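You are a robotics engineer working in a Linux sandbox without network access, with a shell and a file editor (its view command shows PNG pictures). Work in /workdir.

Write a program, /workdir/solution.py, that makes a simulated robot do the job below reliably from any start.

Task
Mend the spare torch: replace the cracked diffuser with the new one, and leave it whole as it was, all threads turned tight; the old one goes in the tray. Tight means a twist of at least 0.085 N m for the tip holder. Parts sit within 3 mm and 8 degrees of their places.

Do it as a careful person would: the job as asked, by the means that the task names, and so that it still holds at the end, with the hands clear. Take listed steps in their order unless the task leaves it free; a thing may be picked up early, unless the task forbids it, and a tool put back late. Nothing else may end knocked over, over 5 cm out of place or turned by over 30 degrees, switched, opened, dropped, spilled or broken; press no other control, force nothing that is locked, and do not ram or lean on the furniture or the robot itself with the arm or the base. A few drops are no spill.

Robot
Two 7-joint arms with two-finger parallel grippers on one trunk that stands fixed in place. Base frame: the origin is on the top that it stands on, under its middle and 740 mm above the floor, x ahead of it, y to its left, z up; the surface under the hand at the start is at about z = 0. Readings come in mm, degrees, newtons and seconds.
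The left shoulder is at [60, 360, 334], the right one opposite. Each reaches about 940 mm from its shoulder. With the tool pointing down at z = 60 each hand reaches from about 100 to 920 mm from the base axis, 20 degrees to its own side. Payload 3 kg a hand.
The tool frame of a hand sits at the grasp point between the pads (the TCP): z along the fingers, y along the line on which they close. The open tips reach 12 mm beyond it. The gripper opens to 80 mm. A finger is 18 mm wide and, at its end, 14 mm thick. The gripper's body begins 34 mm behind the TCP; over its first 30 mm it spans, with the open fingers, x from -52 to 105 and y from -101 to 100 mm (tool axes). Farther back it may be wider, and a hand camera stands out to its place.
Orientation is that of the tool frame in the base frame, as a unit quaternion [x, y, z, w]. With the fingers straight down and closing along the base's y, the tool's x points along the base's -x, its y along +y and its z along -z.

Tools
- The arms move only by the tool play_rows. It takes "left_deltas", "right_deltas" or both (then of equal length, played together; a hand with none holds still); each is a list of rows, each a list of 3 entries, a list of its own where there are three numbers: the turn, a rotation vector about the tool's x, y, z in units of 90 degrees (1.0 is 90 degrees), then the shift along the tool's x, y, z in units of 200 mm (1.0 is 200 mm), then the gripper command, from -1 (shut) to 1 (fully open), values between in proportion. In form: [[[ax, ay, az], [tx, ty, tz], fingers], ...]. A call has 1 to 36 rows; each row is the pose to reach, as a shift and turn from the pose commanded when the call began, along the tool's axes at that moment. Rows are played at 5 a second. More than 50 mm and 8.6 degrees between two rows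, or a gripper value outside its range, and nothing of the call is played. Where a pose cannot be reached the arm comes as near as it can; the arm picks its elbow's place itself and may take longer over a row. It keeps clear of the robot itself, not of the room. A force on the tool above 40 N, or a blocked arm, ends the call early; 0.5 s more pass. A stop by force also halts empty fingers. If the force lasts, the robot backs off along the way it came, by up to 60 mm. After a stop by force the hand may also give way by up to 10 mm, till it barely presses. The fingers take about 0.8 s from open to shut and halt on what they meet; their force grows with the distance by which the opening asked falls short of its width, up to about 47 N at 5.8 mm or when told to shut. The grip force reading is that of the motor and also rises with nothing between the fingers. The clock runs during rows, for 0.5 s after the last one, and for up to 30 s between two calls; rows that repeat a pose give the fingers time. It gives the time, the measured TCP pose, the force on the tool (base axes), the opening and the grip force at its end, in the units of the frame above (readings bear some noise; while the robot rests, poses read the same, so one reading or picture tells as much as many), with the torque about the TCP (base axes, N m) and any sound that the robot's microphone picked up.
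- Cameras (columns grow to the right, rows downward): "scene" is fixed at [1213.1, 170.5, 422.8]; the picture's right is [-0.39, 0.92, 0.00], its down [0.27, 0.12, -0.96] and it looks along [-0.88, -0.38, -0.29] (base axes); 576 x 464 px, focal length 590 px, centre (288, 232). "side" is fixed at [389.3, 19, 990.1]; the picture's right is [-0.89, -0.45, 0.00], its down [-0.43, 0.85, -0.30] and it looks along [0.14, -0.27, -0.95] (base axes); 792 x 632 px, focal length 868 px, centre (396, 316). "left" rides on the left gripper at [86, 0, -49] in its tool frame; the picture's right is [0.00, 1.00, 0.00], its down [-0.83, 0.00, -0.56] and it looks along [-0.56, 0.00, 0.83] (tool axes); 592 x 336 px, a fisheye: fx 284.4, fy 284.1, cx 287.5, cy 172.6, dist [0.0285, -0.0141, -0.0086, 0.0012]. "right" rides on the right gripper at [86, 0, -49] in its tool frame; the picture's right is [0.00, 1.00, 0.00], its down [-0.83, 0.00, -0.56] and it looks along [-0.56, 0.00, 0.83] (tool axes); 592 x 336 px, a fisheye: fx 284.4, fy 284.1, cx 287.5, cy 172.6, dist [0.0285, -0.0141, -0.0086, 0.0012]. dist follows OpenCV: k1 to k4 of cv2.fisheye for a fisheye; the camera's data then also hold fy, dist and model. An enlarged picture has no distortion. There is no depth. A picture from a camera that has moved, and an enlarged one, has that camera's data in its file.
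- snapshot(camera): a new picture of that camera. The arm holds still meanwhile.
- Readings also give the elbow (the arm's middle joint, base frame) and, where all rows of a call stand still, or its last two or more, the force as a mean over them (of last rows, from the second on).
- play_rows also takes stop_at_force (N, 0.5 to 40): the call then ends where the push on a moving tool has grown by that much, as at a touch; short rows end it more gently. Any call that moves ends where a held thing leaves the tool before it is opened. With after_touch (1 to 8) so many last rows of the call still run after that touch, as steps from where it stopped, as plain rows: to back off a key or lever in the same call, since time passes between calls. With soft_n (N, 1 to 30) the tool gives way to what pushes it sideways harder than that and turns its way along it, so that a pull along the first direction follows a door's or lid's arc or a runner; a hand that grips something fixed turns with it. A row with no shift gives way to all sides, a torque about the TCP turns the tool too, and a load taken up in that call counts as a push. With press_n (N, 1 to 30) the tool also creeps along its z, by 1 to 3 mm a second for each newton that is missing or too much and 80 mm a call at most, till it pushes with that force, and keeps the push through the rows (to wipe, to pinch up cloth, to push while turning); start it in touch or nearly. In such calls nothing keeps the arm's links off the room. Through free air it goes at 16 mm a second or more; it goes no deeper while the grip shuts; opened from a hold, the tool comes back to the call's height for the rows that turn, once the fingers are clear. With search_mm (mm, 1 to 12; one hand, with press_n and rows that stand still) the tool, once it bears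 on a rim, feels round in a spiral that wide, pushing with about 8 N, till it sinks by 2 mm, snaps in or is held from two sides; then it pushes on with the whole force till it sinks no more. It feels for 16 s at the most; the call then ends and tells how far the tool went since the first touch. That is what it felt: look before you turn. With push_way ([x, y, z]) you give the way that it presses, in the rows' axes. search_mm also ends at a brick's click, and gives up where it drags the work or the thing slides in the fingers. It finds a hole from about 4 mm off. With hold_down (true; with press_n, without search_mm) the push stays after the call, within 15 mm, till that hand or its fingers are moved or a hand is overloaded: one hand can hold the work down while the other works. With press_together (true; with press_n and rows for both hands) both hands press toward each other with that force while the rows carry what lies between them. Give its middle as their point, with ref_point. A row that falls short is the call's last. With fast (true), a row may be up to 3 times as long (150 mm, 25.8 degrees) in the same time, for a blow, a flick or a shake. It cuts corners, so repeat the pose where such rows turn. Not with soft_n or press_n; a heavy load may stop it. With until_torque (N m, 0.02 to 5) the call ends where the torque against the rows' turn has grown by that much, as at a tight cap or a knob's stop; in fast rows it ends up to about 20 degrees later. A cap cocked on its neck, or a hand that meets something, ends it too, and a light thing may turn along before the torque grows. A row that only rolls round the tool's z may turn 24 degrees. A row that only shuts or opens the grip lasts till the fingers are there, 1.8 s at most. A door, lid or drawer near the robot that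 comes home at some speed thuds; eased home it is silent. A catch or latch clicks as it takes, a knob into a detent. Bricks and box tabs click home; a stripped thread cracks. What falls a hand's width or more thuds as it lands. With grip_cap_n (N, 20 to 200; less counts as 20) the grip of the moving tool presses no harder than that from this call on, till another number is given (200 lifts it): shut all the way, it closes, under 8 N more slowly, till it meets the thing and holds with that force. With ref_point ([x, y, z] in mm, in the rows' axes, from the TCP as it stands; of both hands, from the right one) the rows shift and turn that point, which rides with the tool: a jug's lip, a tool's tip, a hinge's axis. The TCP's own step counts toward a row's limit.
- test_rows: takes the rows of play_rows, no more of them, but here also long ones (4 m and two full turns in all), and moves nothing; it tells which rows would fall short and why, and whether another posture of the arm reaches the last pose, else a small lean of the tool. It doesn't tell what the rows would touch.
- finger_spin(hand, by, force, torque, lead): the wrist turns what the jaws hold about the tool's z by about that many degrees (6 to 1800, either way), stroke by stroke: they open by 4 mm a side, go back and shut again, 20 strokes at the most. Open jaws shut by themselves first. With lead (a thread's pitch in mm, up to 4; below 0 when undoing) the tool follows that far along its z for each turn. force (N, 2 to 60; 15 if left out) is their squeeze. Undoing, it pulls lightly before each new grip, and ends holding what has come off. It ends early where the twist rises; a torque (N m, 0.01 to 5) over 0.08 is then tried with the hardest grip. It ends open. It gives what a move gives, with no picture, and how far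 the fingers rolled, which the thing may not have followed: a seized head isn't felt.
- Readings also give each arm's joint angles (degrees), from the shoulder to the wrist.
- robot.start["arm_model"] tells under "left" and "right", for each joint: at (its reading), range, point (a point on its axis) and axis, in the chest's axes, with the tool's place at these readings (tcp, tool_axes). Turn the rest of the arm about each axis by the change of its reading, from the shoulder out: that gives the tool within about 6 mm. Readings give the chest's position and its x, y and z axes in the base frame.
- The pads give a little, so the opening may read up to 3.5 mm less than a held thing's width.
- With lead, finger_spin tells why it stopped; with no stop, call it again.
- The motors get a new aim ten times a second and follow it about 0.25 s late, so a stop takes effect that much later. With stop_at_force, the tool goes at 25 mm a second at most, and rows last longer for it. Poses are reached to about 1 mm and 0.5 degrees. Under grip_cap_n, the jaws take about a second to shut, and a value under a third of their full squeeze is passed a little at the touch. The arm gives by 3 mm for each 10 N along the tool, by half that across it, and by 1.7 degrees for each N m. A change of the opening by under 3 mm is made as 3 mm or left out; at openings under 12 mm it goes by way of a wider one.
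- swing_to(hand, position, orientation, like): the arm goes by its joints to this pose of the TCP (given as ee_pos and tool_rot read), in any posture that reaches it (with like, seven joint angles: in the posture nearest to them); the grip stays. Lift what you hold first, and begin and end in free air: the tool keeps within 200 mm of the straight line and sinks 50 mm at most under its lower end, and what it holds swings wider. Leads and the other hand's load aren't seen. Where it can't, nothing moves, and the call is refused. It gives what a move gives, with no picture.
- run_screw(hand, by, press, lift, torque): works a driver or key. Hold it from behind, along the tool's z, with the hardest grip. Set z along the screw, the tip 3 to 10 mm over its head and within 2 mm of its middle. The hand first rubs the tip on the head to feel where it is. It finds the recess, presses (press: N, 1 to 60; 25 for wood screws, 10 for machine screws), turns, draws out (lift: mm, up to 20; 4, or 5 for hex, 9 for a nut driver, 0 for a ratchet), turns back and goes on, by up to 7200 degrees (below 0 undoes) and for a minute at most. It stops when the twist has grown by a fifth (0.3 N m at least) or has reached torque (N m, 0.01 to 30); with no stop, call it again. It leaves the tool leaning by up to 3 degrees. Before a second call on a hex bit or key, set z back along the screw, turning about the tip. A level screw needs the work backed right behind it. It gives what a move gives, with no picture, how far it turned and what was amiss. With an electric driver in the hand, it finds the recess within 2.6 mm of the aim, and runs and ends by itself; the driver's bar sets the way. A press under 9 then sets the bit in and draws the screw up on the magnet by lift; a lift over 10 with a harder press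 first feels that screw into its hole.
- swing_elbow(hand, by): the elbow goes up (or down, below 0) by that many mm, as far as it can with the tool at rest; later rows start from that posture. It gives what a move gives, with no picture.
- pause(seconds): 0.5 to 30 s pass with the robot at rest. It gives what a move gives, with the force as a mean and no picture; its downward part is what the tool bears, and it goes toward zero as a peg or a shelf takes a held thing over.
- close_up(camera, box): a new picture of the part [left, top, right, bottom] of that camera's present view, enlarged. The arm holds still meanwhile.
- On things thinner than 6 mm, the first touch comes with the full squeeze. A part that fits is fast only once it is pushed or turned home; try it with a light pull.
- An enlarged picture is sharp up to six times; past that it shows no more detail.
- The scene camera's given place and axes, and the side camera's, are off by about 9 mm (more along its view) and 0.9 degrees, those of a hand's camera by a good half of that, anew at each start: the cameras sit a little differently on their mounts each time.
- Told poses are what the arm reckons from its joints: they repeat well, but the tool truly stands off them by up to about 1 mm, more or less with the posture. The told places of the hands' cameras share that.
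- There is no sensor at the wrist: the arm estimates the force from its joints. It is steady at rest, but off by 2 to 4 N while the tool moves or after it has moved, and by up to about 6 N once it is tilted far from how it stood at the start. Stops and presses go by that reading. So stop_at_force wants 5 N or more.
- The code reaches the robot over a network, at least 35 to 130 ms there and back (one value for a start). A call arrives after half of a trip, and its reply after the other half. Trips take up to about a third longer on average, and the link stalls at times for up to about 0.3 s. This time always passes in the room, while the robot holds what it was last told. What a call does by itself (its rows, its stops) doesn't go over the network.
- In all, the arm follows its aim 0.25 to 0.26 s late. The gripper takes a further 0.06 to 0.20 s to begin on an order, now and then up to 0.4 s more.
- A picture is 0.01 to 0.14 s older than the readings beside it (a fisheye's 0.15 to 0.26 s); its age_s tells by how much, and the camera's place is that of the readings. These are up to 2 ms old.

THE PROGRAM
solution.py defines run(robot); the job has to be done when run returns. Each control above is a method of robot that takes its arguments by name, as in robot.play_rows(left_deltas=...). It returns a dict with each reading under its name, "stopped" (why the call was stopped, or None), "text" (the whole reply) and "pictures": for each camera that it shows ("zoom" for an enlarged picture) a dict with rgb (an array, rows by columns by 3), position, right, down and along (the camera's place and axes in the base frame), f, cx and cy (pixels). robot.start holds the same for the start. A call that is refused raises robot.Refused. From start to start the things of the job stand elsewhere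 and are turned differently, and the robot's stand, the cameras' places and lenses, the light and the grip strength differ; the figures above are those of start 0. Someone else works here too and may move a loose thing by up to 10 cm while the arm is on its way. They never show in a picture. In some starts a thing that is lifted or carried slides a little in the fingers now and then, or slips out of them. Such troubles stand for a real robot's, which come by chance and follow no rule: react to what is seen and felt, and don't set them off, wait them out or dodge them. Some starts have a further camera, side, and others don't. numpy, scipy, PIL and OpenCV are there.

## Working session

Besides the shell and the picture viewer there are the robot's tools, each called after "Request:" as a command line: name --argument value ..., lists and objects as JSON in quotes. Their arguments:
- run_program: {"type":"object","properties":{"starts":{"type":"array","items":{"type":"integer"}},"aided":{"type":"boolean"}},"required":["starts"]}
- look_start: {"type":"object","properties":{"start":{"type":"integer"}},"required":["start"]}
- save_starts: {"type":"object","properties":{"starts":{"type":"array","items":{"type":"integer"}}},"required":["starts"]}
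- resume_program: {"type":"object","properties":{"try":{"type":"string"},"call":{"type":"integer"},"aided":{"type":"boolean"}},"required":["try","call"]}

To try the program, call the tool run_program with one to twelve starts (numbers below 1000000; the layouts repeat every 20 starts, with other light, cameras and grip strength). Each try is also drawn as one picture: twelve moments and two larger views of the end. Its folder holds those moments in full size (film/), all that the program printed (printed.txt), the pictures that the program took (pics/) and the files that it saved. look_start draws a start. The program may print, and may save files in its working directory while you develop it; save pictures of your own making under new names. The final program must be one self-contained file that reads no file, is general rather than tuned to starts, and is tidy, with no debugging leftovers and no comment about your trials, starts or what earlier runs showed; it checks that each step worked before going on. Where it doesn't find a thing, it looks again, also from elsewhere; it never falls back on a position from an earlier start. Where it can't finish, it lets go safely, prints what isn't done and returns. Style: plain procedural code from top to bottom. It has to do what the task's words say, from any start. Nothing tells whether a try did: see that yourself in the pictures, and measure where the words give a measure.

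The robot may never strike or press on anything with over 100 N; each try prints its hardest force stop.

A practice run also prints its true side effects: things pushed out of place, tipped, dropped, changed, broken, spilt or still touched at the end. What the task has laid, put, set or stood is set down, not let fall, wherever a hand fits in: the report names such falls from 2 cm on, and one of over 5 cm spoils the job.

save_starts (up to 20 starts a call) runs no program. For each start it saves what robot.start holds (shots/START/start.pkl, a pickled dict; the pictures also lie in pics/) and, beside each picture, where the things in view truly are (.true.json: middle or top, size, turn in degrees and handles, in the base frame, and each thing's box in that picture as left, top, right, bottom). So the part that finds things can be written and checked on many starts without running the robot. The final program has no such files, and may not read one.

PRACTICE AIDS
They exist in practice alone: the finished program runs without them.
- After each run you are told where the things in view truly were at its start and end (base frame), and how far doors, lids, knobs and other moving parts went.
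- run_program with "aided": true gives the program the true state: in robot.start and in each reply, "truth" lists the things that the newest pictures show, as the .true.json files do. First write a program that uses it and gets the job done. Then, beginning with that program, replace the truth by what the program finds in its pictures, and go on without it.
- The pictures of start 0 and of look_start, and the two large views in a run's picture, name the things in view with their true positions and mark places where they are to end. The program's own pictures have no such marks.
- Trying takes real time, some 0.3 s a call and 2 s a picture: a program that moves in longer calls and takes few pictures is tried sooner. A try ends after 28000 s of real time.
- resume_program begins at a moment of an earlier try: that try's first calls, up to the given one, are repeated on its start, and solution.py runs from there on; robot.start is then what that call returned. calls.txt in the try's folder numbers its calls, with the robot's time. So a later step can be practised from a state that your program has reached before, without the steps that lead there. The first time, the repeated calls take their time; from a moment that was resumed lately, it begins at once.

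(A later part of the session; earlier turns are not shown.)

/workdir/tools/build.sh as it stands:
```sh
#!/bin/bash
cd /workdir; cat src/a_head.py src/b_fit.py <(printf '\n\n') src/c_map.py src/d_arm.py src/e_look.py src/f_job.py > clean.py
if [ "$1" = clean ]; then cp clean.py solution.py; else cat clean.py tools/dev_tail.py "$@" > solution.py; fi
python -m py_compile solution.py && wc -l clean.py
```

View /workdir/runs/042_start49/film.png

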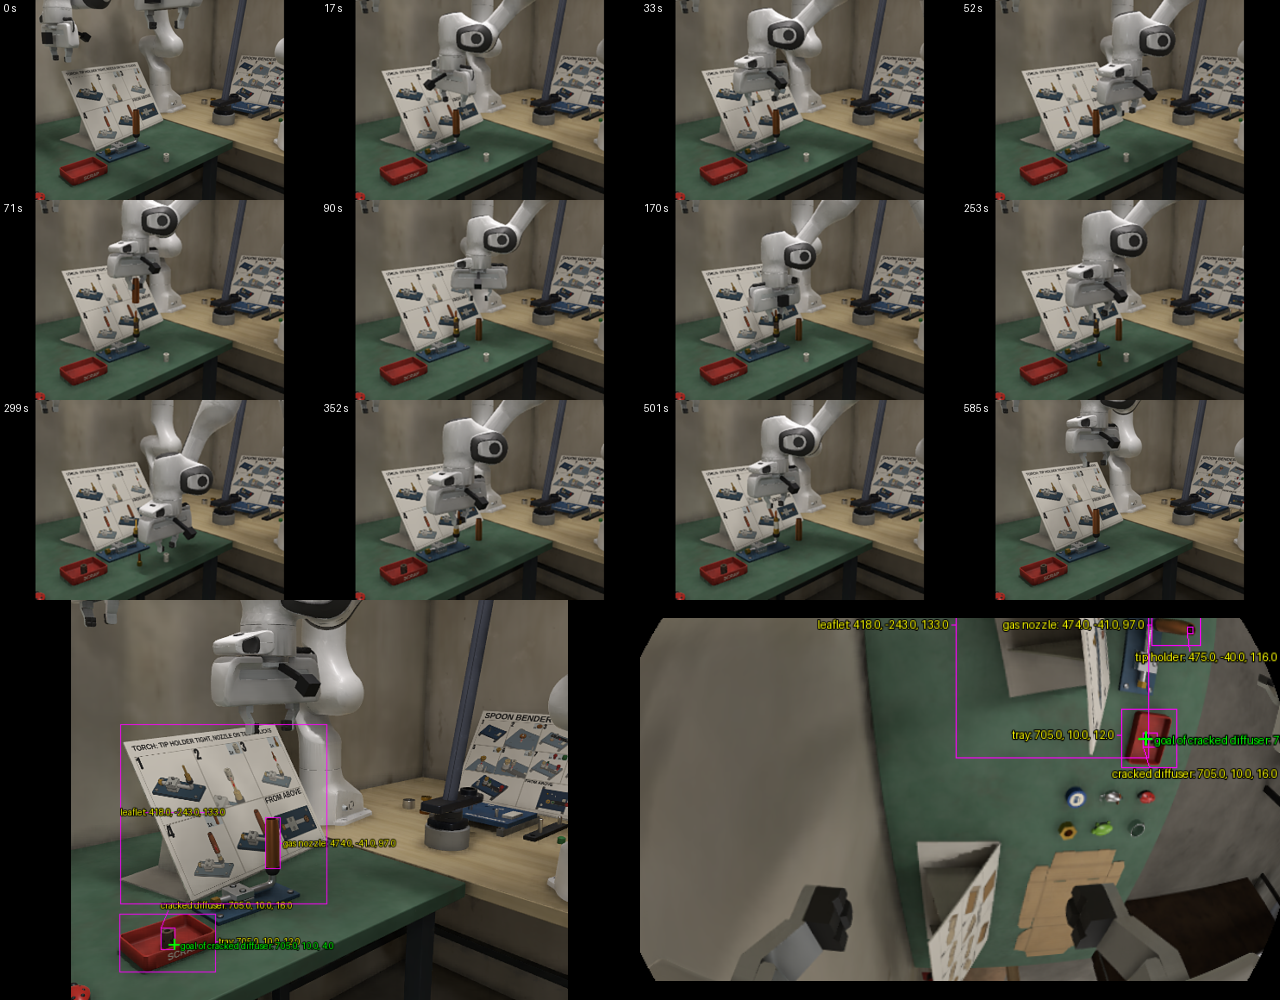

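```bash
cd /workdir && cp solution.py tools/fallback_042.py && ls runs/042_start49 && cat runs/042_start4*/printed.txt && sed -n 1,260p runs/042_start49/calls.txt | cut -c1-170 | awk 'NR>150'
```

```text
calls.txt
film
film.png
pics
printed.txt
solution.py
The torch is mended.
The torch is mended.
The torch is mended.
The torch is mended.
The torch is mended.
The torch is mended.
151 348.5 s play_rows
152 349.6 s pause
153 349.6 s close_up
154 352.2 s play_rows
155 354.0 s play_rows
156 355.0 s pause
157 355.1 s close_up
158 356.9 s play_rows
159 359.3 s play_rows
160 369.1 s play_rows
161 370.1 s pause
162 370.2 s close_up
163 432.8 s finger_spin
164 475.7 s finger_spin
165 476.8 s play_rows
166 478.8 s play_rows
167 479.9 s play_rows
168 481.3 s play_rows
169 482.3 s pause
170 482.3 s close_up
171 483.8 s play_rows
172 485.1 s play_rows
173 488.7 s play_rows
174 490.0 s play_rows
175 491.0 s play_rows
176 491.9 s play_rows
177 492.9 s play_rows
178 493.9 s play_rows
179 494.8 s play_rows
180 496.0 s play_rows
181 497.9 s play_rows
182 499.1 s play_rows
183 501.0 s play_rows
184 502.1 s pause
185 502.1 s close_up
186 503.7 s play_rows
187 505.2 s play_rows
188 506.3 s pause
189 506.3 s close_up
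190 509.7 s play_rows
191 511.1 s play_rows
192 512.2 s pause
193 512.2 s close_up
194 516.4 s play_rows
195 517.5 s play_rows
196 519.3 s play_rows
197 520.3 s pause
198 520.4 s close_up
199 523.6 s play_rows
200 525.8 s play_rows
201 526.8 s pause
202 526.8 s close_up
203 530.0 s play_rows
204 536.0 s play_rows
205 539.8 s play_rows
206 548.4 s play_rows
207 549.4 s pause
208 549.5 s close_up
209 552.0 s play_rows
210 553.8 s play_rows
211 555.6 s play_rows
212 556.7 s play_rows
213 557.6 s play_rows
214 558.7 s pause
215 558.7 s close_up
216 562.1 s play_rows
217 563.0 s play_rows
218 566.6 s play_rows
219 568.0 s play_rows
220 568.7 s play_rows
221 569.5 s play_rows
222 570.2 s play_rows
223 571.1 s play_rows
224 571.9 s play_rows
225 573.5 s play_rows
226 575.6 s play_rows
227 576.8 s play_rows
228 577.7 s play_rows
229 578.8 s pause
230 578.8 s close_up
231 582.2 s play_rows
232 584.7 s play_rows
```

Request:
run_program --starts '[56,57,58,59,60,61,62,63,64,65,66,67]'

```text
start 56: the program ran to its end; ended at 612 s after 243 calls; force stops 0; side effects: none; picture: runs/043_start56/film.png
truly, at the start (base frame, mm): diffuser middle [373.0, -150.0, 12.0], turned 174.0 degrees; tip holder middle [425.0, -90.0, 116.0], turned -180.0 degrees; gas nozzle middle [425.0, -90.0, 96.0], turned -180.0 degrees; scrap tray top [655.0, -40.0, 4.0], turned -180.0 degrees; leaflet middle [413.0, -384.0, 133.0], turned -170.0 degrees; tray middle [655.0, -40.0, 12.0], turned -180.0 degrees
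truly, at the end (base frame, mm): diffuser middle [425.0, -90.0, 84.0], turned 176.0 degrees; tip holder middle [425.0, -90.0, 116.0], turned 144.0 degrees; gas nozzle middle [426.0, -90.0, 97.0], turned -179.0 degrees; cracked diffuser middle [653.0, -42.0, 16.0], turned -180.0 degrees; scrap tray top [655.0, -40.0, 4.0], turned 180.0 degrees; leaflet middle [413.0, -384.0, 133.0], turned -170.0 degrees; tray middle [655.0, -40.0, 12.0], turned 180.0 degrees
Setback: the new diffuser is no longer where it was.
The torch is mended.

start 57: the program ran to its end; ended at 552 s after 221 calls; force stops 0; side effects: none; picture: runs/043_start57/film.png
truly, at the start (base frame, mm): diffuser middle [270.0, -4.0, 12.0], turned -123.0 degrees; tip holder middle [425.0, -90.0, 116.0], turned -180.0 degrees; gas nozzle middle [425.0, -90.0, 96.0], turned -180.0 degrees; scrap tray top [655.0, -40.0, 4.0], turned -180.0 degrees; leaflet middle [411.0, -342.0, 133.0], turned 175.0 degrees; tray middle [655.0, -40.0, 12.0], turned -180.0 degrees; ladybird middle [799.0, 7.0, 10.0], turned -100.0 degrees
truly, at the end (base frame, mm): diffuser middle [425.0, -90.0, 84.0], turned -123.0 degrees; tip holder middle [425.0, -90.0, 116.0], turned 153.0 degrees; gas nozzle middle [425.0, -90.0, 96.0], turned -180.0 degrees; cracked diffuser middle [653.0, -38.0, 16.0], turned 180.0 degrees; scrap tray top [655.0, -40.0, 4.0], turned -180.0 degrees; leaflet middle [411.0, -342.0, 133.0], turned 175.0 degrees; tray middle [655.0, -40.0, 12.0], turned -180.0 degrees
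The torch is mended.

start 58: the program ran to its end; ended at 588 s after 216 calls; force stops 0; side effects: none; picture: runs/043_start58/film.png
truly, at the start (base frame, mm): diffuser middle [585.0, -30.0, 12.0], turned 171.0 degrees; tip holder middle [425.0, -190.0, 116.0], turned -180.0 degrees; gas nozzle middle [425.0, -190.0, 96.0], turned -180.0 degrees; scrap tray top [655.0, -140.0, 4.0], turned -180.0 degrees; leaflet middle [444.0, -506.0, 133.0], turned -176.0 degrees; tray middle [655.0, -140.0, 12.0], turned -180.0 degrees
truly, at the end (base frame, mm): diffuser middle [425.0, -190.0, 84.0], turned 170.0 degrees; tip holder middle [425.0, -190.0, 116.0], turned -26.0 degrees; gas nozzle middle [424.0, -189.0, 96.0], turned -180.0 degrees; cracked diffuser middle [654.0, -139.0, 16.0], turned 180.0 degrees; scrap tray top [655.0, -140.0, 4.0], turned 180.0 degrees; tray middle [655.0, -140.0, 12.0], turned 180.0 degrees; leaflet middle [444.0, -506.0, 133.0], turned -176.0 degrees
The torch is mended.

start 59: the program ran to its end; ended at 555 s after 223 calls; force stops 0; side effects: none; picture: runs/043_start59/film.png
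truly, at the start (base frame, mm): diffuser middle [304.0, -95.0, 12.0], turned -133.0 degrees; tip holder middle [475.0, -40.0, 116.0], turned -180.0 degrees; gas nozzle middle [475.0, -40.0, 96.0], turned -180.0 degrees; scrap tray top [705.0, 10.0, 4.0], turned -180.0 degrees; leaflet middle [569.0, -282.0, 133.0], turned 178.0 degrees; tray middle [705.0, 10.0, 12.0], turned -180.0 degrees; wax tin middle [850.0, -130.0, 10.0], turned 180.0 degrees; ladybird middle [849.0, 56.0, 10.0], turned -100.0 degrees
truly, at the end (base frame, mm): diffuser middle [474.0, -40.0, 84.0], turned -134.0 degrees; tip holder middle [475.0, -40.0, 116.0], turned 154.0 degrees; gas nozzle middle [475.0, -41.0, 96.0], turned -180.0 degrees; cracked diffuser middle [704.0, 9.0, 16.0], turned 180.0 degrees; scrap tray top [705.0, 10.0, 4.0], turned -180.0 degrees; leaflet middle [569.0, -282.0, 133.0], turned 178.0 degrees; tray middle [705.0, 10.0, 12.0], turned -180.0 degrees
The torch is mended.

start 60: the program ran to its end; ended at 591 s after 241 calls; force stops 0; side effects: none; picture: runs/043_start60/film.png
truly, at the start (base frame, mm): diffuser middle [311.0, -105.0, 12.0], turned 180.0 degrees; tip holder middle [425.0, -190.0, 116.0], turned -180.0 degrees; gas nozzle middle [425.0, -190.0, 96.0], turned -180.0 degrees; scrap tray top [655.0, -140.0, 4.0], turned -180.0 degrees; leaflet middle [535.0, -474.0, 133.0], turned -178.0 degrees; tray middle [655.0, -140.0, 12.0], turned -180.0 degrees; ladybird middle [799.0, -93.0, 10.0], turned -100.0 degrees
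truly, at the end (base frame, mm): diffuser middle [425.0, -189.0, 84.0], turned 134.0 degrees; tip holder middle [425.0, -190.0, 116.0], turned 154.0 degrees; gas nozzle middle [424.0, -190.0, 96.0], turned -180.0 degrees; cracked diffuser middle [654.0, -139.0, 16.0], turned 180.0 degrees; scrap tray top [655.0, -140.0, 4.0], turned -180.0 degrees; leaflet middle [535.0, -474.0, 133.0], turned -178.0 degrees; tray middle [655.0, -140.0, 12.0], turned -180.0 degrees
Setback: the tip holder slipped out of the fingers.
Setback: the new diffuser is no longer where it was.
The torch is mended.

start 61: the program ran to its end; ended at 604 s after 224 calls; force stops 0; side effects: none; picture: runs/043_start61/film.png
truly, at the start (base frame, mm): diffuser middle [292.0, -87.0, 12.0], turned -5.0 degrees; tip holder middle [425.0, -90.0, 116.0], turned -180.0 degrees; gas nozzle middle [425.0, -90.0, 96.0], turned -180.0 degrees; scrap tray top [655.0, -40.0, 4.0], turned -180.0 degrees; leaflet middle [495.0, -312.0, 133.0], turned 179.0 degrees; tray middle [655.0, -40.0, 12.0], turned -180.0 degrees
truly, at the end (base frame, mm): diffuser middle [425.0, -90.0, 84.0], turned -6.0 degrees; tip holder middle [425.0, -90.0, 116.0], turned 95.0 degrees; gas nozzle middle [424.0, -90.0, 97.0], turned -179.0 degrees; cracked diffuser middle [654.0, -40.0, 16.0], turned 180.0 degrees; scrap tray top [655.0, -40.0, 4.0], turned -180.0 degrees; leaflet middle [495.0, -312.0, 133.0], turned 179.0 degrees; tray middle [655.0, -40.0, 12.0], turned -180.0 degrees
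The torch is mended.

start 62: the program ran to its end; ended at 607 s after 244 calls; force stops 0; side effects: none; picture: runs/043_start62/film.png
truly, at the start (base frame, mm): diffuser middle [374.0, -25.0, 12.0], turned -115.0 degrees; tip holder middle [425.0, -90.0, 116.0], turned -180.0 degrees; gas nozzle middle [425.0, -90.0, 96.0], turned -180.0 degrees; scrap tray top [655.0, -40.0, 4.0], turned -180.0 degrees; leaflet middle [421.0, -370.0, 133.0], turned -175.0 degrees; tray middle [655.0, -40.0, 12.0], turned -180.0 degrees; ladybird middle [799.0, 7.0, 10.0], turned -100.0 degrees
truly, at the end (base frame, mm): diffuser middle [425.0, -89.0, 84.0], turned -117.0 degrees; tip holder middle [425.0, -90.0, 116.0], turned 156.0 degrees; gas nozzle middle [425.0, -90.0, 96.0], turned -180.0 degrees; cracked diffuser middle [655.0, -38.0, 16.0], turned -179.0 degrees; scrap tray top [655.0, -40.0, 4.0], turned -180.0 degrees; leaflet middle [421.0, -370.0, 133.0], turned -175.0 degrees; tray middle [655.0, -40.0, 12.0], turned -180.0 degrees
Setback: the new diffuser is no longer where it was.
The torch is mended.

start 63: the program ran to its end; ended at 583 s after 221 calls; force stops 0; side effects: none; picture: runs/043_start63/film.png
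truly, at the start (base frame, mm): diffuser middle [509.0, -228.0, 12.0], turned 17.0 degrees; tip holder middle [425.0, -40.0, 116.0], turned -180.0 degrees; gas nozzle middle [425.0, -40.0, 96.0], turned -180.0 degrees; scrap tray top [655.0, 10.0, 4.0], turned -180.0 degrees; leaflet middle [511.0, -379.0, 133.0], turned 175.0 degrees; tray middle [655.0, 10.0, 12.0], turned -180.0 degrees; ladybird middle [799.0, 56.0, 10.0], turned -100.0 degrees
truly, at the end (base frame, mm): diffuser middle [425.0, -40.0, 84.0], turned 16.0 degrees; tip holder middle [425.0, -40.0, 116.0], turned -24.0 degrees; gas nozzle middle [425.0, -41.0, 96.0], turned -180.0 degrees; cracked diffuser middle [654.0, 11.0, 16.0], turned -180.0 degrees; scrap tray top [655.0, 10.0, 4.0], turned -180.0 degrees; tray middle [655.0, 10.0, 12.0], turned -180.0 degrees; leaflet middle [511.0, -379.0, 133.0], turned 175.0 degrees
The torch is mended.

start 64: the program ran to its end; ended at 553 s after 217 calls; force stops 0; side effects: none; picture: runs/043_start64/film.png
truly, at the start (base frame, mm): diffuser middle [435.0, -167.0, 12.0], turned -71.0 degrees; tip holder middle [425.0, -90.0, 116.0], turned -180.0 degrees; gas nozzle middle [425.0, -90.0, 96.0], turned -180.0 degrees; scrap tray top [655.0, -40.0, 4.0], turned -180.0 degrees; leaflet middle [522.0, -354.0, 133.0], turned 163.0 degrees; tray middle [655.0, -40.0, 12.0], turned -180.0 degrees
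truly, at the end (base frame, mm): diffuser middle [425.0, -90.0, 84.0], turned -44.0 degrees; tip holder middle [425.0, -90.0, 116.0], turned 154.0 degrees; gas nozzle middle [426.0, -90.0, 97.0], turned 176.0 degrees; cracked diffuser middle [655.0, -39.0, 16.0], turned 179.0 degrees; scrap tray top [655.0, -40.0, 4.0], turned 180.0 degrees; leaflet middle [522.0, -354.0, 133.0], turned 163.0 degrees; tray middle [655.0, -40.0, 12.0], turned 180.0 degrees
The torch is mended.

start 65: the program ran to its end; ended at 592 s after 227 calls; force stops 0; side effects: none; picture: runs/043_start65/film.png
truly, at the start (base frame, mm): diffuser middle [394.0, 12.0, 12.0], turned -121.0 degrees; tip holder middle [425.0, -90.0, 116.0], turned -180.0 degrees; gas nozzle middle [425.0, -90.0, 96.0], turned -180.0 degrees; scrap tray top [655.0, -40.0, 4.0], turned -180.0 degrees; leaflet middle [358.0, -260.0, 133.0], turned 177.0 degrees; wax tin middle [800.0, -180.0, 10.0], turned -180.0 degrees; tray middle [655.0, -40.0, 12.0], turned -180.0 degrees; mouse middle [802.0, -89.0, 11.0], turned -95.0 degrees
truly, at the end (base frame, mm): diffuser middle [425.0, -90.0, 84.0], turned -122.0 degrees; tip holder middle [425.0, -90.0, 116.0], turned 153.0 degrees; gas nozzle middle [425.0, -90.0, 97.0], turned -103.0 degrees; cracked diffuser middle [655.0, -40.0, 16.0], turned 180.0 degrees; scrap tray top [655.0, -40.0, 4.0], turned -180.0 degrees; leaflet middle [358.0, -260.0, 133.0], turned 177.0 degrees; tray middle [655.0, -40.0, 12.0], turned -180.0 degrees
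The torch is mended.

start 66: the program ran to its end; ended at 554 s after 217 calls; force stops 0; side effects: none; picture: runs/043_start66/film.png
truly, at the start (base frame, mm): diffuser middle [392.0, 80.0, 12.0], turned -175.0 degrees; tip holder middle [425.0, -90.0, 116.0], turned -180.0 degrees; gas nozzle middle [425.0, -90.0, 96.0], turned -180.0 degrees; scrap tray top [655.0, -40.0, 4.0], turned -180.0 degrees; leaflet middle [387.0, -353.0, 133.0], turned 177.0 degrees; tray middle [655.0, -40.0, 12.0], turned -180.0 degrees; ladybird middle [799.0, 6.0, 10.0], turned -100.0 degrees
truly, at the end (base frame, mm): diffuser middle [425.0, -90.0, 84.0], turned -176.0 degrees; tip holder middle [425.0, -90.0, 116.0], turned 156.0 degrees; gas nozzle middle [425.0, -90.0, 97.0], turned -178.0 degrees; cracked diffuser middle [654.0, -40.0, 16.0], turned 180.0 degrees; scrap tray top [655.0, -40.0, 4.0], turned 180.0 degrees; leaflet middle [387.0, -353.0, 133.0], turned 177.0 degrees; tray middle [655.0, -40.0, 12.0], turned 180.0 degrees
The torch is mended.

start 67: the program ran to its end; ended at 563 s after 221 calls; force stops 0; side effects: none; picture: runs/043_start67/film.png
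truly, at the start (base frame, mm): diffuser middle [365.0, -138.0, 12.0], turned 124.0 degrees; tip holder middle [425.0, -90.0, 116.0], turned -180.0 degrees; gas nozzle middle [425.0, -90.0, 96.0], turned -180.0 degrees; scrap tray top [655.0, -40.0, 4.0], turned -180.0 degrees; leaflet middle [579.0, -413.0, 133.0], turned 180.0 degrees; tray middle [655.0, -40.0, 12.0], turned -180.0 degrees
truly, at the end (base frame, mm): diffuser middle [425.0, -90.0, 84.0], turned 33.0 degrees; tip holder middle [425.0, -90.0, 116.0], turned 155.0 degrees; gas nozzle middle [425.0, -90.0, 96.0], turned -180.0 degrees; cracked diffuser middle [655.0, -39.0, 16.0], turned -180.0 degrees; scrap tray top [655.0, -40.0, 4.0], turned -180.0 degrees; tray middle [655.0, -40.0, 12.0], turned -180.0 degrees; leaflet middle [579.0, -413.0, 133.0], turned 180.0 degrees
The torch is mended.
```

```bash
cd /workdir && cat tools/dev_tail.py && tools/build.sh && md5sum clean.py tools/fallback_042.py
```

```text
# ---------------- development hooks ----------------
import pickle, time as _time, traceback
np.set_printoptions(precision=2, suppress=True, linewidth=220)
_log=open('log.txt','w'); _n={'pic':0,'call':0,'t':0,'truth':{}}
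def _say(*a): print(*a,file=_log,flush=True)
class _Proxy:
    def __init__(s,r): s._r=r; s.start=r.start; s.Refused=r.Refused
    def __getattr__(s,name):
        f=getattr(s._r,name)
        def call(**kw):
            if '_HOOK' in globals(): _HOOK(s._r,name,kw)
            r=f(**kw); _n['call']+=1
            for t in r.get('truth',[]): _n['truth'][t['name']]=t
            o={k:v for k,v in kw.items() if 'deltas' not in k and k not in('hand','box','camera')}
            extra=[l for l in r['text'].split('\n') if l and not l.startswith(('left_','right_','t:','chest','left joints allow','stops so far','stopped in','right joints allow'))]
            if 'left_ee_pos' in r and name!='pause':
                R=Rotation.from_quat(r['left_tool_rot']).as_matrix(); _n['t']=r['t']
                _say(f"  #{_n['call']} {name} t={r['t']} p={r['left_ee_pos']} yaw={np.degrees(np.arctan2(-R[0,1],R[1,1])):.1f} z={R[:2,2]*57.3} F={r['left_wrist_force']} Tz={r['left_wrist_torque'][2]} o={r['left_opening']} g={r['left_finger_force']} q={np.array(r['left_joint angles']).round().astype(int).tolist()}",o or '',str(r['stopped'] or '')[:110],[e[:160] for e in extra] or '')
            elif name=='test_rows': _say('  test',r['text'][:400].replace('\n',' | '))
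            elif name=='pause' and extra: _say('  pause',extra)
            return r
        return call
def _trace(name):
    f=globals()[name]
    def g(*a,**k):
        _say(f"> {name}",[x for x in a[1:] if isinstance(x,str)],f"t={_n['t']} call={_n['call']}")
        r=f(*a,**k)
        if name in('locate',): _say('< locate',a[1],r[0],r[1][:,2])
        if name=='look_in_hand': _say('< in hand',arm['grip'][0],'lean %.1f moved %.1f'%(lean_in_hand(arm['grip'][1][:,2]),r))
        if name=='calibrate_camera': _say('< mount',world['mount'],world['torch'])
        if name=='tighten': _say('< tight',r)
        if name=='survey': pickle.dump(world,open('world.pkl','wb'))
        return r
    globals()[name]=g
for _f in 'locate look_in_hand calibrate_camera survey pick_up set_down insert push_home screw_down tighten recover take_off put_on release'.split(): _trace(_f)
_fit=fit_part
def fit_part(part,views,pose,pivot,spans,freedom):
    t=_time.process_time(); r=_fit(part,views,pose,pivot,spans,freedom); _n['pic']+=1
    v=views[0]; im=v['rgb'].copy(); P,N,vis=outline(part,r[0][0][None],r[0][1][None],v['eye'])
    for u in project(v,P[0][vis[0]]):
        if abs(u).max()<5000: cv2.circle(im,(int(u[0]*16),int(u[1]*16)),24,(0,255,255),-1,cv2.LINE_AA,4)
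    cv2.imwrite(f"f{_n['pic']:03d}_{part}.jpg",im[...,::-1])
    pickle.dump((part,[{**w,'rgb':cv2.imencode('.png',w['rgb'])[1]} for w in views],pose,pivot,spans,freedom,r),open(f"f{_n['pic']:03d}_{part}.pkl",'wb'))
    _say(f"   fit{_n['pic']:03d} {part} {tuple(spans)} -> {r[0][0]} ax {r[0][1][:2,2]*57.3} spin {np.degrees(np.arctan2(r[0][1][1,0],r[0][1][0,0]))%60:.1f} match {r[1]:.2f} ({_time.process_time()-t:.1f}s)")
    return r
_snap=snapshot
def snapshot(robot):
    v=_snap(robot); _n['pic']+=1; pickle.dump(v,open(f"f{_n['pic']:03d}_wide.pkl",'wb')); cv2.imwrite(f"f{_n['pic']:03d}_wide.jpg",v['rgb'][...,::-1]); _say(f"   wide{_n['pic']:03d}"); return v
_run=run
def run(robot):
    try: _run(_Proxy(robot))
    except Exception: _say(traceback.format_exc()); raise
1241 clean.py
350794d03b5a6409d5840e477c1b9010  clean.py
350794d03b5a6409d5840e477c1b9010  tools/fallback_042.py
```

View /workdir/runs/043_start60/film.png

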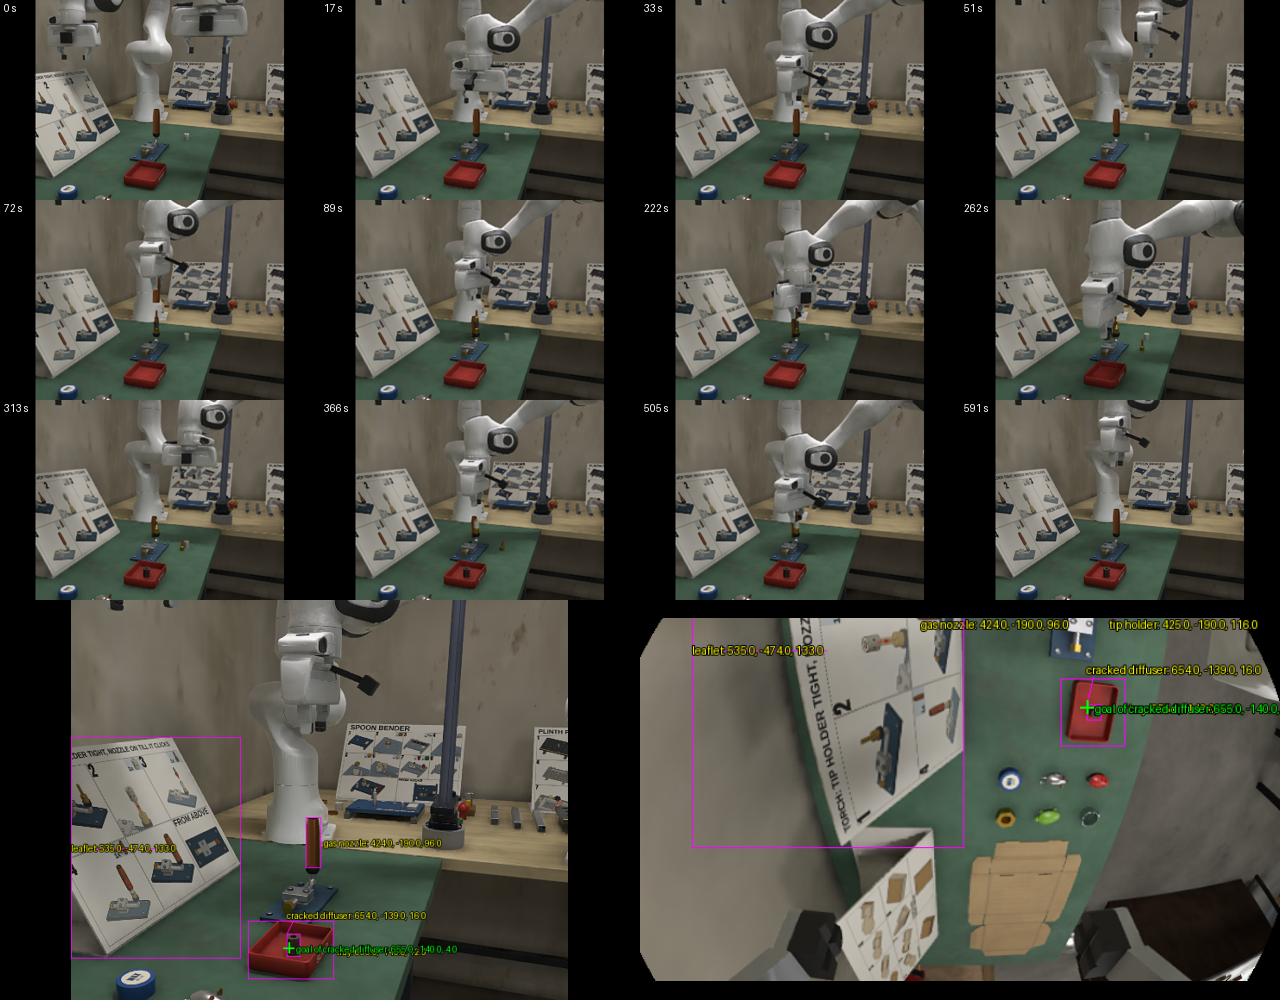

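Request:
run_program --starts '[49,56,61,64,65,66,45,60]' --aided true

```text
start 49: the program ran to its end; ended at 585 s after 233 calls; force stops 0; side effects: none; picture: runs/044_start49/film.png
truly, at the start (base frame, mm): diffuser middle [474.0, 109.0, 12.0], turned -81.0 degrees; tip holder middle [475.0, -40.0, 116.0], turned -180.0 degrees; gas nozzle middle [475.0, -40.0, 96.0], turned -180.0 degrees; scrap tray top [705.0, 10.0, 4.0], turned -180.0 degrees; leaflet middle [418.0, -243.0, 133.0], turned -167.0 degrees; wax tin middle [850.0, -130.0, 10.0], turned 180.0 degrees; tray middle [705.0, 10.0, 12.0], turned -180.0 degrees; mouse middle [852.0, -39.0, 11.0], turned -95.0 degrees; candleholder middle [940.0, -130.0, 10.0], turned -170.0 degrees
truly, at the end (base frame, mm): diffuser middle [475.0, -40.0, 84.0], turned -82.0 degrees; tip holder middle [475.0, -40.0, 116.0], turned 130.0 degrees; gas nozzle middle [476.0, -39.0, 96.0], turned 180.0 degrees; cracked diffuser middle [704.0, 11.0, 16.0], turned 161.0 degrees; scrap tray top [705.0, 10.0, 4.0], turned 180.0 degrees; leaflet middle [418.0, -243.0, 133.0], turned -167.0 degrees; tray middle [705.0, 10.0, 12.0], turned 180.0 degrees
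The torch is mended.

start 56: the program ran to its end; ended at 560 s after 222 calls; force stops 0; side effects: none; picture: runs/044_start56/film.png
truly, at the start (base frame, mm): diffuser middle [373.0, -150.0, 12.0], turned 174.0 degrees; tip holder middle [425.0, -90.0, 116.0], turned -180.0 degrees; gas nozzle middle [425.0, -90.0, 96.0], turned -180.0 degrees; scrap tray top [655.0, -40.0, 4.0], turned -180.0 degrees; leaflet middle [413.0, -384.0, 133.0], turned -170.0 degrees; tray middle [655.0, -40.0, 12.0], turned -180.0 degrees
truly, at the end (base frame, mm): diffuser middle [425.0, -90.0, 84.0], turned 68.0 degrees; tip holder middle [425.0, -90.0, 116.0], turned 159.0 degrees; gas nozzle middle [425.0, -91.0, 96.0], turned -179.0 degrees; cracked diffuser middle [654.0, -38.0, 16.0], turned 180.0 degrees; scrap tray top [655.0, -40.0, 4.0], turned 180.0 degrees; leaflet middle [413.0, -384.0, 133.0], turned -170.0 degrees; tray middle [655.0, -40.0, 12.0], turned 180.0 degrees
The torch is mended.

start 61: the program ran to its end; ended at 648 s after 246 calls; force stops 0; side effects: none; picture: runs/044_start61/film.png
truly, at the start (base frame, mm): diffuser middle [292.0, -87.0, 12.0], turned -5.0 degrees; tip holder middle [425.0, -90.0, 116.0], turned -180.0 degrees; gas nozzle middle [425.0, -90.0, 96.0], turned -180.0 degrees; scrap tray top [655.0, -40.0, 4.0], turned -180.0 degrees; leaflet middle [495.0, -312.0, 133.0], turned 179.0 degrees; tray middle [655.0, -40.0, 12.0], turned -180.0 degrees
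truly, at the end (base frame, mm): diffuser middle [425.0, -90.0, 84.0], turned 0.0 degrees; tip holder middle [425.0, -90.0, 116.0], turned 155.0 degrees; gas nozzle middle [425.0, -89.0, 97.0], turned 180.0 degrees; cracked diffuser middle [654.0, -38.0, 16.0], turned -180.0 degrees; scrap tray top [655.0, -40.0, 4.0], turned -180.0 degrees; leaflet middle [495.0, -312.0, 133.0], turned 179.0 degrees; tray middle [655.0, -40.0, 12.0], turned -180.0 degrees
Setback: the new diffuser is no longer where it was.
The torch is mended.

start 64: the program ran to its end; ended at 576 s after 231 calls; force stops 0; side effects: none; picture: runs/044_start64/film.png
truly, at the start (base frame, mm): diffuser middle [435.0, -167.0, 12.0], turned -71.0 degrees; tip holder middle [425.0, -90.0, 116.0], turned -180.0 degrees; gas nozzle middle [425.0, -90.0, 96.0], turned -180.0 degrees; scrap tray top [655.0, -40.0, 4.0], turned -180.0 degrees; leaflet middle [522.0, -354.0, 133.0], turned 163.0 degrees; tray middle [655.0, -40.0, 12.0], turned -180.0 degrees
truly, at the end (base frame, mm): diffuser middle [425.0, -90.0, 84.0], turned -43.0 degrees; tip holder middle [425.0, -90.0, 116.0], turned 154.0 degrees; gas nozzle middle [425.0, -90.0, 97.0], turned -177.0 degrees; cracked diffuser middle [655.0, -40.0, 16.0], turned 159.0 degrees; scrap tray top [655.0, -40.0, 4.0], turned -180.0 degrees; leaflet middle [522.0, -354.0, 133.0], turned 163.0 degrees; tray middle [655.0, -40.0, 12.0], turned -180.0 degrees
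The torch is mended.

start 65: the program ran to its end; ended at 716 s after 286 calls; force stops 0; side effects: none; picture: runs/044_start65/film.png
truly, at the start (base frame, mm): diffuser middle [394.0, 12.0, 12.0], turned -121.0 degrees; tip holder middle [425.0, -90.0, 116.0], turned -180.0 degrees; gas nozzle middle [425.0, -90.0, 96.0], turned -180.0 degrees; scrap tray top [655.0, -40.0, 4.0], turned -180.0 degrees; leaflet middle [358.0, -260.0, 133.0], turned 177.0 degrees; wax tin middle [800.0, -180.0, 10.0], turned -180.0 degrees; tray middle [655.0, -40.0, 12.0], turned -180.0 degrees; mouse middle [802.0, -89.0, 11.0], turned -95.0 degrees
truly, at the end (base frame, mm): diffuser middle [424.0, -90.0, 84.0], turned -121.0 degrees; tip holder middle [425.0, -90.0, 116.0], turned 154.0 degrees; gas nozzle middle [424.0, -90.0, 96.0], turned 26.0 degrees; cracked diffuser middle [654.0, -39.0, 16.0], turned 180.0 degrees; scrap tray top [655.0, -40.0, 4.0], turned -180.0 degrees; leaflet middle [358.0, -260.0, 133.0], turned 177.0 degrees; tray middle [655.0, -40.0, 12.0], turned -180.0 degrees
Setback: the gas nozzle slipped out of the fingers.
Setback: the arm cannot reach there.
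The torch is mended.

start 66: the program ran to its end; ended at 559 s after 222 calls; force stops 0; side effects: none; picture: runs/044_start66/film.png
truly, at the start (base frame, mm): diffuser middle [392.0, 80.0, 12.0], turned -175.0 degrees; tip holder middle [425.0, -90.0, 116.0], turned -180.0 degrees; gas nozzle middle [425.0, -90.0, 96.0], turned -180.0 degrees; scrap tray top [655.0, -40.0, 4.0], turned -180.0 degrees; leaflet middle [387.0, -353.0, 133.0], turned 177.0 degrees; tray middle [655.0, -40.0, 12.0], turned -180.0 degrees; ladybird middle [799.0, 6.0, 10.0], turned -100.0 degrees
truly, at the end (base frame, mm): diffuser middle [425.0, -90.0, 84.0], turned -176.0 degrees; tip holder middle [425.0, -90.0, 116.0], turned 156.0 degrees; gas nozzle middle [425.0, -90.0, 96.0], turned -180.0 degrees; cracked diffuser middle [656.0, -39.0, 16.0], turned 179.0 degrees; scrap tray top [655.0, -40.0, 4.0], turned -180.0 degrees; leaflet middle [387.0, -353.0, 133.0], turned 177.0 degrees; tray middle [655.0, -40.0, 12.0], turned -180.0 degrees
The torch is mended.

start 45: the program ran to its end; ended at 559 s after 221 calls; force stops 0; side effects: none; picture: runs/044_start45/film.png
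truly, at the start (base frame, mm): diffuser middle [394.0, 12.0, 12.0], turned -121.0 degrees; tip holder middle [425.0, -90.0, 116.0], turned -180.0 degrees; gas nozzle middle [425.0, -90.0, 96.0], turned -180.0 degrees; scrap tray top [655.0, -40.0, 4.0], turned -180.0 degrees; leaflet middle [358.0, -260.0, 133.0], turned 177.0 degrees
truly, at the end (base frame, mm): diffuser middle [425.0, -89.0, 84.0], turned -121.0 degrees; tip holder middle [425.0, -90.0, 116.0], turned 155.0 degrees; gas nozzle middle [425.0, -91.0, 96.0], turned 180.0 degrees; cracked diffuser middle [654.0, -39.0, 16.0], turned -180.0 degrees; scrap tray top [655.0, -40.0, 4.0], turned -180.0 degrees; leaflet middle [358.0, -260.0, 133.0], turned 177.0 degrees; tray middle [655.0, -40.0, 12.0], turned -180.0 degrees
The torch is mended.

start 60: the program ran to its end; ended at 581 s after 242 calls; force stops 0; side effects: none; picture: runs/044_start60/film.png
truly, at the start (base frame, mm): diffuser middle [311.0, -105.0, 12.0], turned 180.0 degrees; tip holder middle [425.0, -190.0, 116.0], turned -180.0 degrees; gas nozzle middle [425.0, -190.0, 96.0], turned -180.0 degrees; scrap tray top [655.0, -140.0, 4.0], turned -180.0 degrees; leaflet middle [535.0, -474.0, 133.0], turned -178.0 degrees; tray middle [655.0, -140.0, 12.0], turned -180.0 degrees; ladybird middle [799.0, -93.0, 10.0], turned -100.0 degrees
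truly, at the end (base frame, mm): diffuser middle [425.0, -189.0, 84.0], turned 179.0 degrees; tip holder middle [425.0, -190.0, 116.0], turned 155.0 degrees; gas nozzle middle [425.0, -190.0, 96.0], turned -177.0 degrees; cracked diffuser middle [655.0, -139.0, 16.0], turned -180.0 degrees; scrap tray top [655.0, -140.0, 4.0], turned -180.0 degrees; leaflet middle [535.0, -474.0, 133.0], turned -178.0 degrees; tray middle [655.0, -140.0, 12.0], turned -180.0 degrees
Setback: the gas nozzle slipped out of the fingers.
The torch is mended.
```

```bash
cd /workdir && for s in 49 56 61 64 65 66 45 60; do echo "== $s"; grep -n -i "snap\|< tight\|finger_spin\|crack" runs/044_start$s/log.txt | grep -v snapshot | sed -E 's/q=\[[^]]*\]//; s/z=\[[^]]*\]//' | cut -c1-330; done
```

```text
== 49
73:  #67 finger_spin t=169.2 p=[474.6, -39.4, 113.9] yaw=90.9  F=[0.9, -0.6, -0.2] Tz=-0.01 o=22.6 g=0.0  {'by': -1800, 'force': 30, 'lead': -1.25}  ['fingers rolled: -900.0', 'strokes: 6']
74:  #68 finger_spin t=225.4 p=[474.6, -39.8, 121.2] yaw=91.5  F=[2.2, 0.2, -1.1] Tz=-0.07 o=13.7 g=24.7  {'by': -1800, 'force': 30, 'lead': -1.25} it has come off its thread and is still held ['fingers rolled: -720.0', 'strokes: 5', 'stopped: it has come off its thread and is still held']
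221:  #177 finger_spin t=449.3 p=[474.2, -39.8, 111.9] yaw=85.5  F=[1.6, -0.4, 1.2] Tz=-0.06 o=22.6 g=0.1  {'by': 1800, 'force': 30, 'lead': 1.25, 'torque': 0.15}  ['fingers rolled: 1060.0', 'strokes: 7']
222:  #178 finger_spin t=493.0 p=[474.4, -40.3, 111.8] yaw=-71.2  F=[2.2, 1.0, 1.1] Tz=0.01 o=22.6 g=0.1  {'by': 1800, 'force': 30, 'lead': 1.25, 'torque': 0.15} the twist at the wrist rose to the torque asked for ['fingers rolled: 389.0', 'strokes: 5', 'stopped: the twist at the wrist rose to the torque asked for']
240:< tight True
279:  #223 play_rows t=569.9 p=[476.0, -38.6, 113.1] yaw=-90.0  F=[-1.1, 2.7, 10.9] Tz=0.12 o=24.6 g=40.1    ['heard: snap']
== 56
72:  #67 finger_spin t=164.9 p=[425.0, -89.7, 113.8] yaw=79.9  F=[0.7, 1.2, -0.1] Tz=-0.08 o=22.4 g=0.0  {'by': -1800, 'force': 30, 'lead': -1.25}  ['fingers rolled: -890.0', 'strokes: 6']
73:  #68 finger_spin t=221.4 p=[424.6, -90.5, 121.4] yaw=79.7  F=[-0.8, 0.9, -1.7] Tz=-0.27 o=13.6 g=30.3  {'by': -1800, 'force': 30, 'lead': -1.25} it has come off its thread and is still held ['fingers rolled: -720.0', 'strokes: 5', 'stopped: it has come off its thread and is still held']
201:  #163 finger_spin t=435.9 p=[424.7, -90.7, 110.9] yaw=79.5  F=[-0.6, 1.7, -0.9] Tz=-0.05 o=22.4 g=0.0  {'by': 1800, 'force': 30, 'lead': 1.25, 'torque': 0.15}  ['fingers rolled: 1090.0', 'strokes: 7']
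202:  #164 finger_spin t=470.2 p=[424.4, -89.8, 109.8] yaw=136.3  F=[0.2, 1.6, -0.1] Tz=-0.22 o=22.4 g=0.2  {'by': 1800, 'force': 30, 'lead': 1.25, 'torque': 0.15} the twist at the wrist rose to the torque asked for ['fingers rolled: 312.0', 'strokes: 4', 'stopped: the twist at the wrist rose to the torque asked for']
222:< tight True
262:  #212 play_rows t=544.6 p=[425.0, -91.0, 113.5] yaw=-90.1  F=[-1.9, 3.0, 10.1] Tz=-0.1 o=24.8 g=51.1    ['heard: snap']
== 61
79:  #70 finger_spin t=187.7 p=[425.0, -89.9, 114.2] yaw=80.3  F=[0.5, -0.6, -0.3] Tz=0.17 o=22.4 g=0.1  {'by': -1800, 'force': 30, 'lead': -1.25}  ['fingers rolled: -890.0', 'strokes: 6']
80:  #71 finger_spin t=244.6 p=[424.2, -90.5, 122.1] yaw=80.6  F=[0.6, 0.0, 0.3] Tz=0.15 o=13.6 g=29.2  {'by': -1800, 'force': 30, 'lead': -1.25} it has come off its thread and is still held ['fingers rolled: -720.0', 'strokes: 5', 'stopped: it has come off its thread and is still held']
234:  #189 finger_spin t=498.0 p=[424.8, -90.1, 110.9] yaw=79.6  F=[-0.6, -0.6, 1.3] Tz=0.08 o=22.4 g=0.1  {'by': 1800, 'force': 30, 'lead': 1.25, 'torque': 0.15}  ['fingers rolled: 1090.0', 'strokes: 7']
235:  #190 finger_spin t=533.6 p=[424.6, -90.0, 110.2] yaw=136.0  F=[-1.2, -0.8, 0.3] Tz=0.11 o=22.4 g=0.0  {'by': 1800, 'force': 30, 'lead': 1.25, 'torque': 0.15} the twist at the wrist rose to the torque asked for ['fingers rolled: 312.0', 'strokes: 4', 'stopped: the twist at the wrist rose to the torque asked for']
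255:< tight True
293:  #235 play_rows t=631.4 p=[424.9, -89.1, 113.3] yaw=-91.1  F=[-1.2, -1.4, 1.2] Tz=0.19 o=24.8 g=49.9  {'press_n': 8, 'search_mm': 4, 'push_way': [4.00119235532178e-06, 0.0028288429952125736, 0.9999959988076448]} stopped in row 3 (left hand): it sank and bears again, or is held from two sides; the commanded pose is now th ['
== 64
72:  #67 finger_spin t=165.2 p=[424.2, -89.9, 113.8] yaw=80.0  F=[0.0, 0.2, 0.7] Tz=-0.19 o=22.6 g=0.0  {'by': -1800, 'force': 30, 'lead': -1.25}  ['fingers rolled: -890.0', 'strokes: 6']
73:  #68 finger_spin t=221.5 p=[423.7, -89.8, 121.7] yaw=80.0  F=[0.0, 0.9, 1.2] Tz=-0.07 o=13.4 g=30.0  {'by': -1800, 'force': 30, 'lead': -1.25} it has come off its thread and is still held ['fingers rolled: -720.0', 'strokes: 5', 'stopped: it has come off its thread and is still held']
220:  #177 finger_spin t=444.9 p=[423.8, -90.6, 113.1] yaw=79.7  F=[-0.5, -0.2, 1.0] Tz=-0.2 o=22.6 g=0.1  {'by': 1800, 'force': 30, 'lead': 1.25, 'torque': 0.15}  ['fingers rolled: 1090.0', 'strokes: 7']
221:  #178 finger_spin t=479.9 p=[424.1, -90.5, 112.2] yaw=135.7  F=[-0.8, -0.5, 1.9] Tz=-0.05 o=22.6 g=0.1  {'by': 1800, 'force': 30, 'lead': 1.25, 'torque': 0.15} the twist at the wrist rose to the torque asked for ['fingers rolled: 312.0', 'strokes: 4', 'stopped: the twist at the wrist rose to the torque asked for']
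241:< tight True
272:  #220 play_rows t=558.8 p=[424.4, -90.7, 113.8] yaw=-90.5  F=[0.1, -1.4, 0.4] Tz=0.04 o=24.7 g=37.6  {'press_n': 8, 'search_mm': 4, 'push_way': [-0.002826848064408186, -1.9977724836806477e-06, 0.999996004455033]} stopped in row 3 (left hand): it sank and bears again, or is held from two sides; the commanded pose is now th [
== 65
79:  #70 finger_spin t=187.9 p=[425.0, -90.1, 114.5] yaw=80.5  F=[0.4, -0.8, 0.9] Tz=0.12 o=22.5 g=0.0  {'by': -1800, 'force': 30, 'lead': -1.25}  ['fingers rolled: -890.0', 'strokes: 6']
80:  #71 finger_spin t=244.4 p=[425.4, -89.0, 122.0] yaw=80.3  F=[0.1, -0.4, 0.5] Tz=-0.26 o=13.5 g=27.5  {'by': -1800, 'force': 30, 'lead': -1.25} it has come off its thread and is still held ['fingers rolled: -720.0', 'strokes: 5', 'stopped: it has come off its thread and is still held']
210:  #166 finger_spin t=450.6 p=[425.1, -89.8, 111.2] yaw=79.0  F=[0.8, -1.0, 1.0] Tz=0.14 o=22.5 g=0.1  {'by': 1800, 'force': 30, 'lead': 1.25, 'torque': 0.15}  ['fingers rolled: 1090.0', 'strokes: 7']
211:  #167 finger_spin t=485.0 p=[424.8, -89.8, 110.0] yaw=136.8  F=[0.5, -1.5, 0.8] Tz=0.01 o=22.5 g=0.0  {'by': 1800, 'force': 30, 'lead': 1.25, 'torque': 0.15} the twist at the wrist rose to the torque asked for ['fingers rolled: 312.0', 'strokes: 4', 'stopped: the twist at the wrist rose to the torque asked for']
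231:< tight True
349:  #276 play_rows t=701.2 p=[423.9, -90.5, 112.5] yaw=-89.6  F=[1.6, 1.2, 11.6] Tz=0.21 o=24.7 g=44.3    ['heard: snap']
== 66
72:  #67 finger_spin t=166.6 p=[424.8, -91.7, 113.2] yaw=81.0  F=[0.4, -2.6, 0.0] Tz=-0.1 o=22.4 g=0.0  {'by': -1800, 'force': 30, 'lead': -1.25}  ['fingers rolled: -890.0', 'strokes: 6']
73:  #68 finger_spin t=224.1 p=[424.9, -91.1, 120.0] yaw=81.2  F=[-0.1, -2.0, -0.6] Tz=-0.18 o=13.4 g=28.4  {'by': -1800, 'force': 30, 'lead': -1.25} it has come off its thread and is still held ['fingers rolled: -720.0', 'strokes: 5', 'stopped: it has come off its thread and is still held']
202:  #163 finger_spin t=430.7 p=[425.4, -90.4, 112.1] yaw=78.3  F=[-1.5, -0.9, -0.8] Tz=0.0 o=22.4 g=0.0  {'by': 1800, 'force': 30, 'lead': 1.25, 'torque': 0.15}  ['fingers rolled: 1090.0', 'strokes: 7']
203:  #164 finger_spin t=474.3 p=[425.3, -90.5, 111.4] yaw=-105.3  F=[-0.5, 0.8, 0.2] Tz=0.07 o=22.4 g=0.0  {'by': 1800, 'force': 30, 'lead': 1.25, 'torque': 0.15} the twist at the wrist rose to the torque asked for ['fingers rolled: 354.0', 'strokes: 5', 'stopped: the twist at the wrist rose to the torque asked for']
223:< tight True
262:  #212 play_rows t=543.9 p=[425.3, -92.5, 113.4] yaw=-89.8  F=[-2.0, 0.8, 10.0] Tz=0.19 o=24.6 g=47.6    ['heard: snap']
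== 45
73:  #67 finger_spin t=168.1 p=[425.3, -89.7, 114.4] yaw=80.2  F=[-0.2, -0.1, 0.5] Tz=0.02 o=22.6 g=0.1  {'by': -1800, 'force': 30, 'lead': -1.25}  ['fingers rolled: -890.0', 'strokes: 6']
74:  #68 finger_spin t=224.9 p=[425.8, -89.4, 121.3] yaw=80.1  F=[-0.8, -0.6, 0.5] Tz=-0.13 o=13.4 g=25.4  {'by': -1800, 'force': 30, 'lead': -1.25} it has come off its thread and is still held ['fingers rolled: -720.0', 'strokes: 5', 'stopped: it has come off its thread and is still held']
201:  #163 finger_spin t=429.7 p=[425.3, -90.5, 112.3] yaw=78.9  F=[-0.4, 0.8, 1.3] Tz=-0.13 o=22.6 g=0.2  {'by': 1800, 'force': 30, 'lead': 1.25, 'torque': 0.15}  ['fingers rolled: 1090.0', 'strokes: 7']
202:  #164 finger_spin t=472.6 p=[425.2, -89.7, 110.9] yaw=-106.0  F=[0.5, 0.6, 1.1] Tz=-0.2 o=22.6 g=0.0  {'by': 1800, 'force': 30, 'lead': 1.25, 'torque': 0.15} the twist at the wrist rose to the torque asked for ['fingers rolled: 354.0', 'strokes: 5', 'stopped: the twist at the wrist rose to the torque asked for']
221:< tight True
261:  #211 play_rows t=544.2 p=[425.4, -90.6, 113.4] yaw=-90.3  F=[-1.2, 2.6, 10.9] Tz=0.02 o=24.7 g=39.6    ['heard: snap']
== 60
72:  #67 finger_spin t=166.0 p=[424.8, -190.2, 113.0] yaw=70.5  F=[0.7, 0.2, -1.3] Tz=-0.16 o=22.3 g=0.1  {'by': -1800, 'force': 30, 'lead': -1.25}  ['fingers rolled: -880.0', 'strokes: 6']
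73:  #68 finger_spin t=221.8 p=[425.5, -189.9, 120.4] yaw=71.0  F=[-1.9, 1.5, -0.2] Tz=0.02 o=13.7 g=23.8  {'by': -1800, 'force': 30, 'lead': -1.25} it has come off its thread and is still held ['fingers rolled: -720.0', 'strokes: 5', 'stopped: it has come off its thread and is still held']
204:  #165 finger_spin t=428.5 p=[425.2, -190.0, 111.5] yaw=89.0  F=[-0.6, 1.6, -1.4] Tz=-0.03 o=22.7 g=0.1  {'by': 1800, 'force': 30, 'lead': 1.25, 'torque': 0.15}  ['fingers rolled: 1080.0', 'strokes: 7']
205:  #166 finger_spin t=470.7 p=[425.3, -189.7, 110.7] yaw=-105.4  F=[-0.2, 1.8, -0.3] Tz=0.04 o=22.7 g=0.1  {'by': 1800, 'force': 30, 'lead': 1.25, 'torque': 0.15} the twist at the wrist rose to the torque asked for ['fingers rolled: 364.0', 'strokes: 5', 'stopped: the twist at the wrist rose to the torque asked for']
225:< tight True
286:  #232 play_rows t=565.9 p=[425.1, -190.4, 112.6] yaw=-90.0  F=[-0.8, 1.3, 8.3] Tz=-0.02 o=24.5 g=39.1    ['heard: snap']
```

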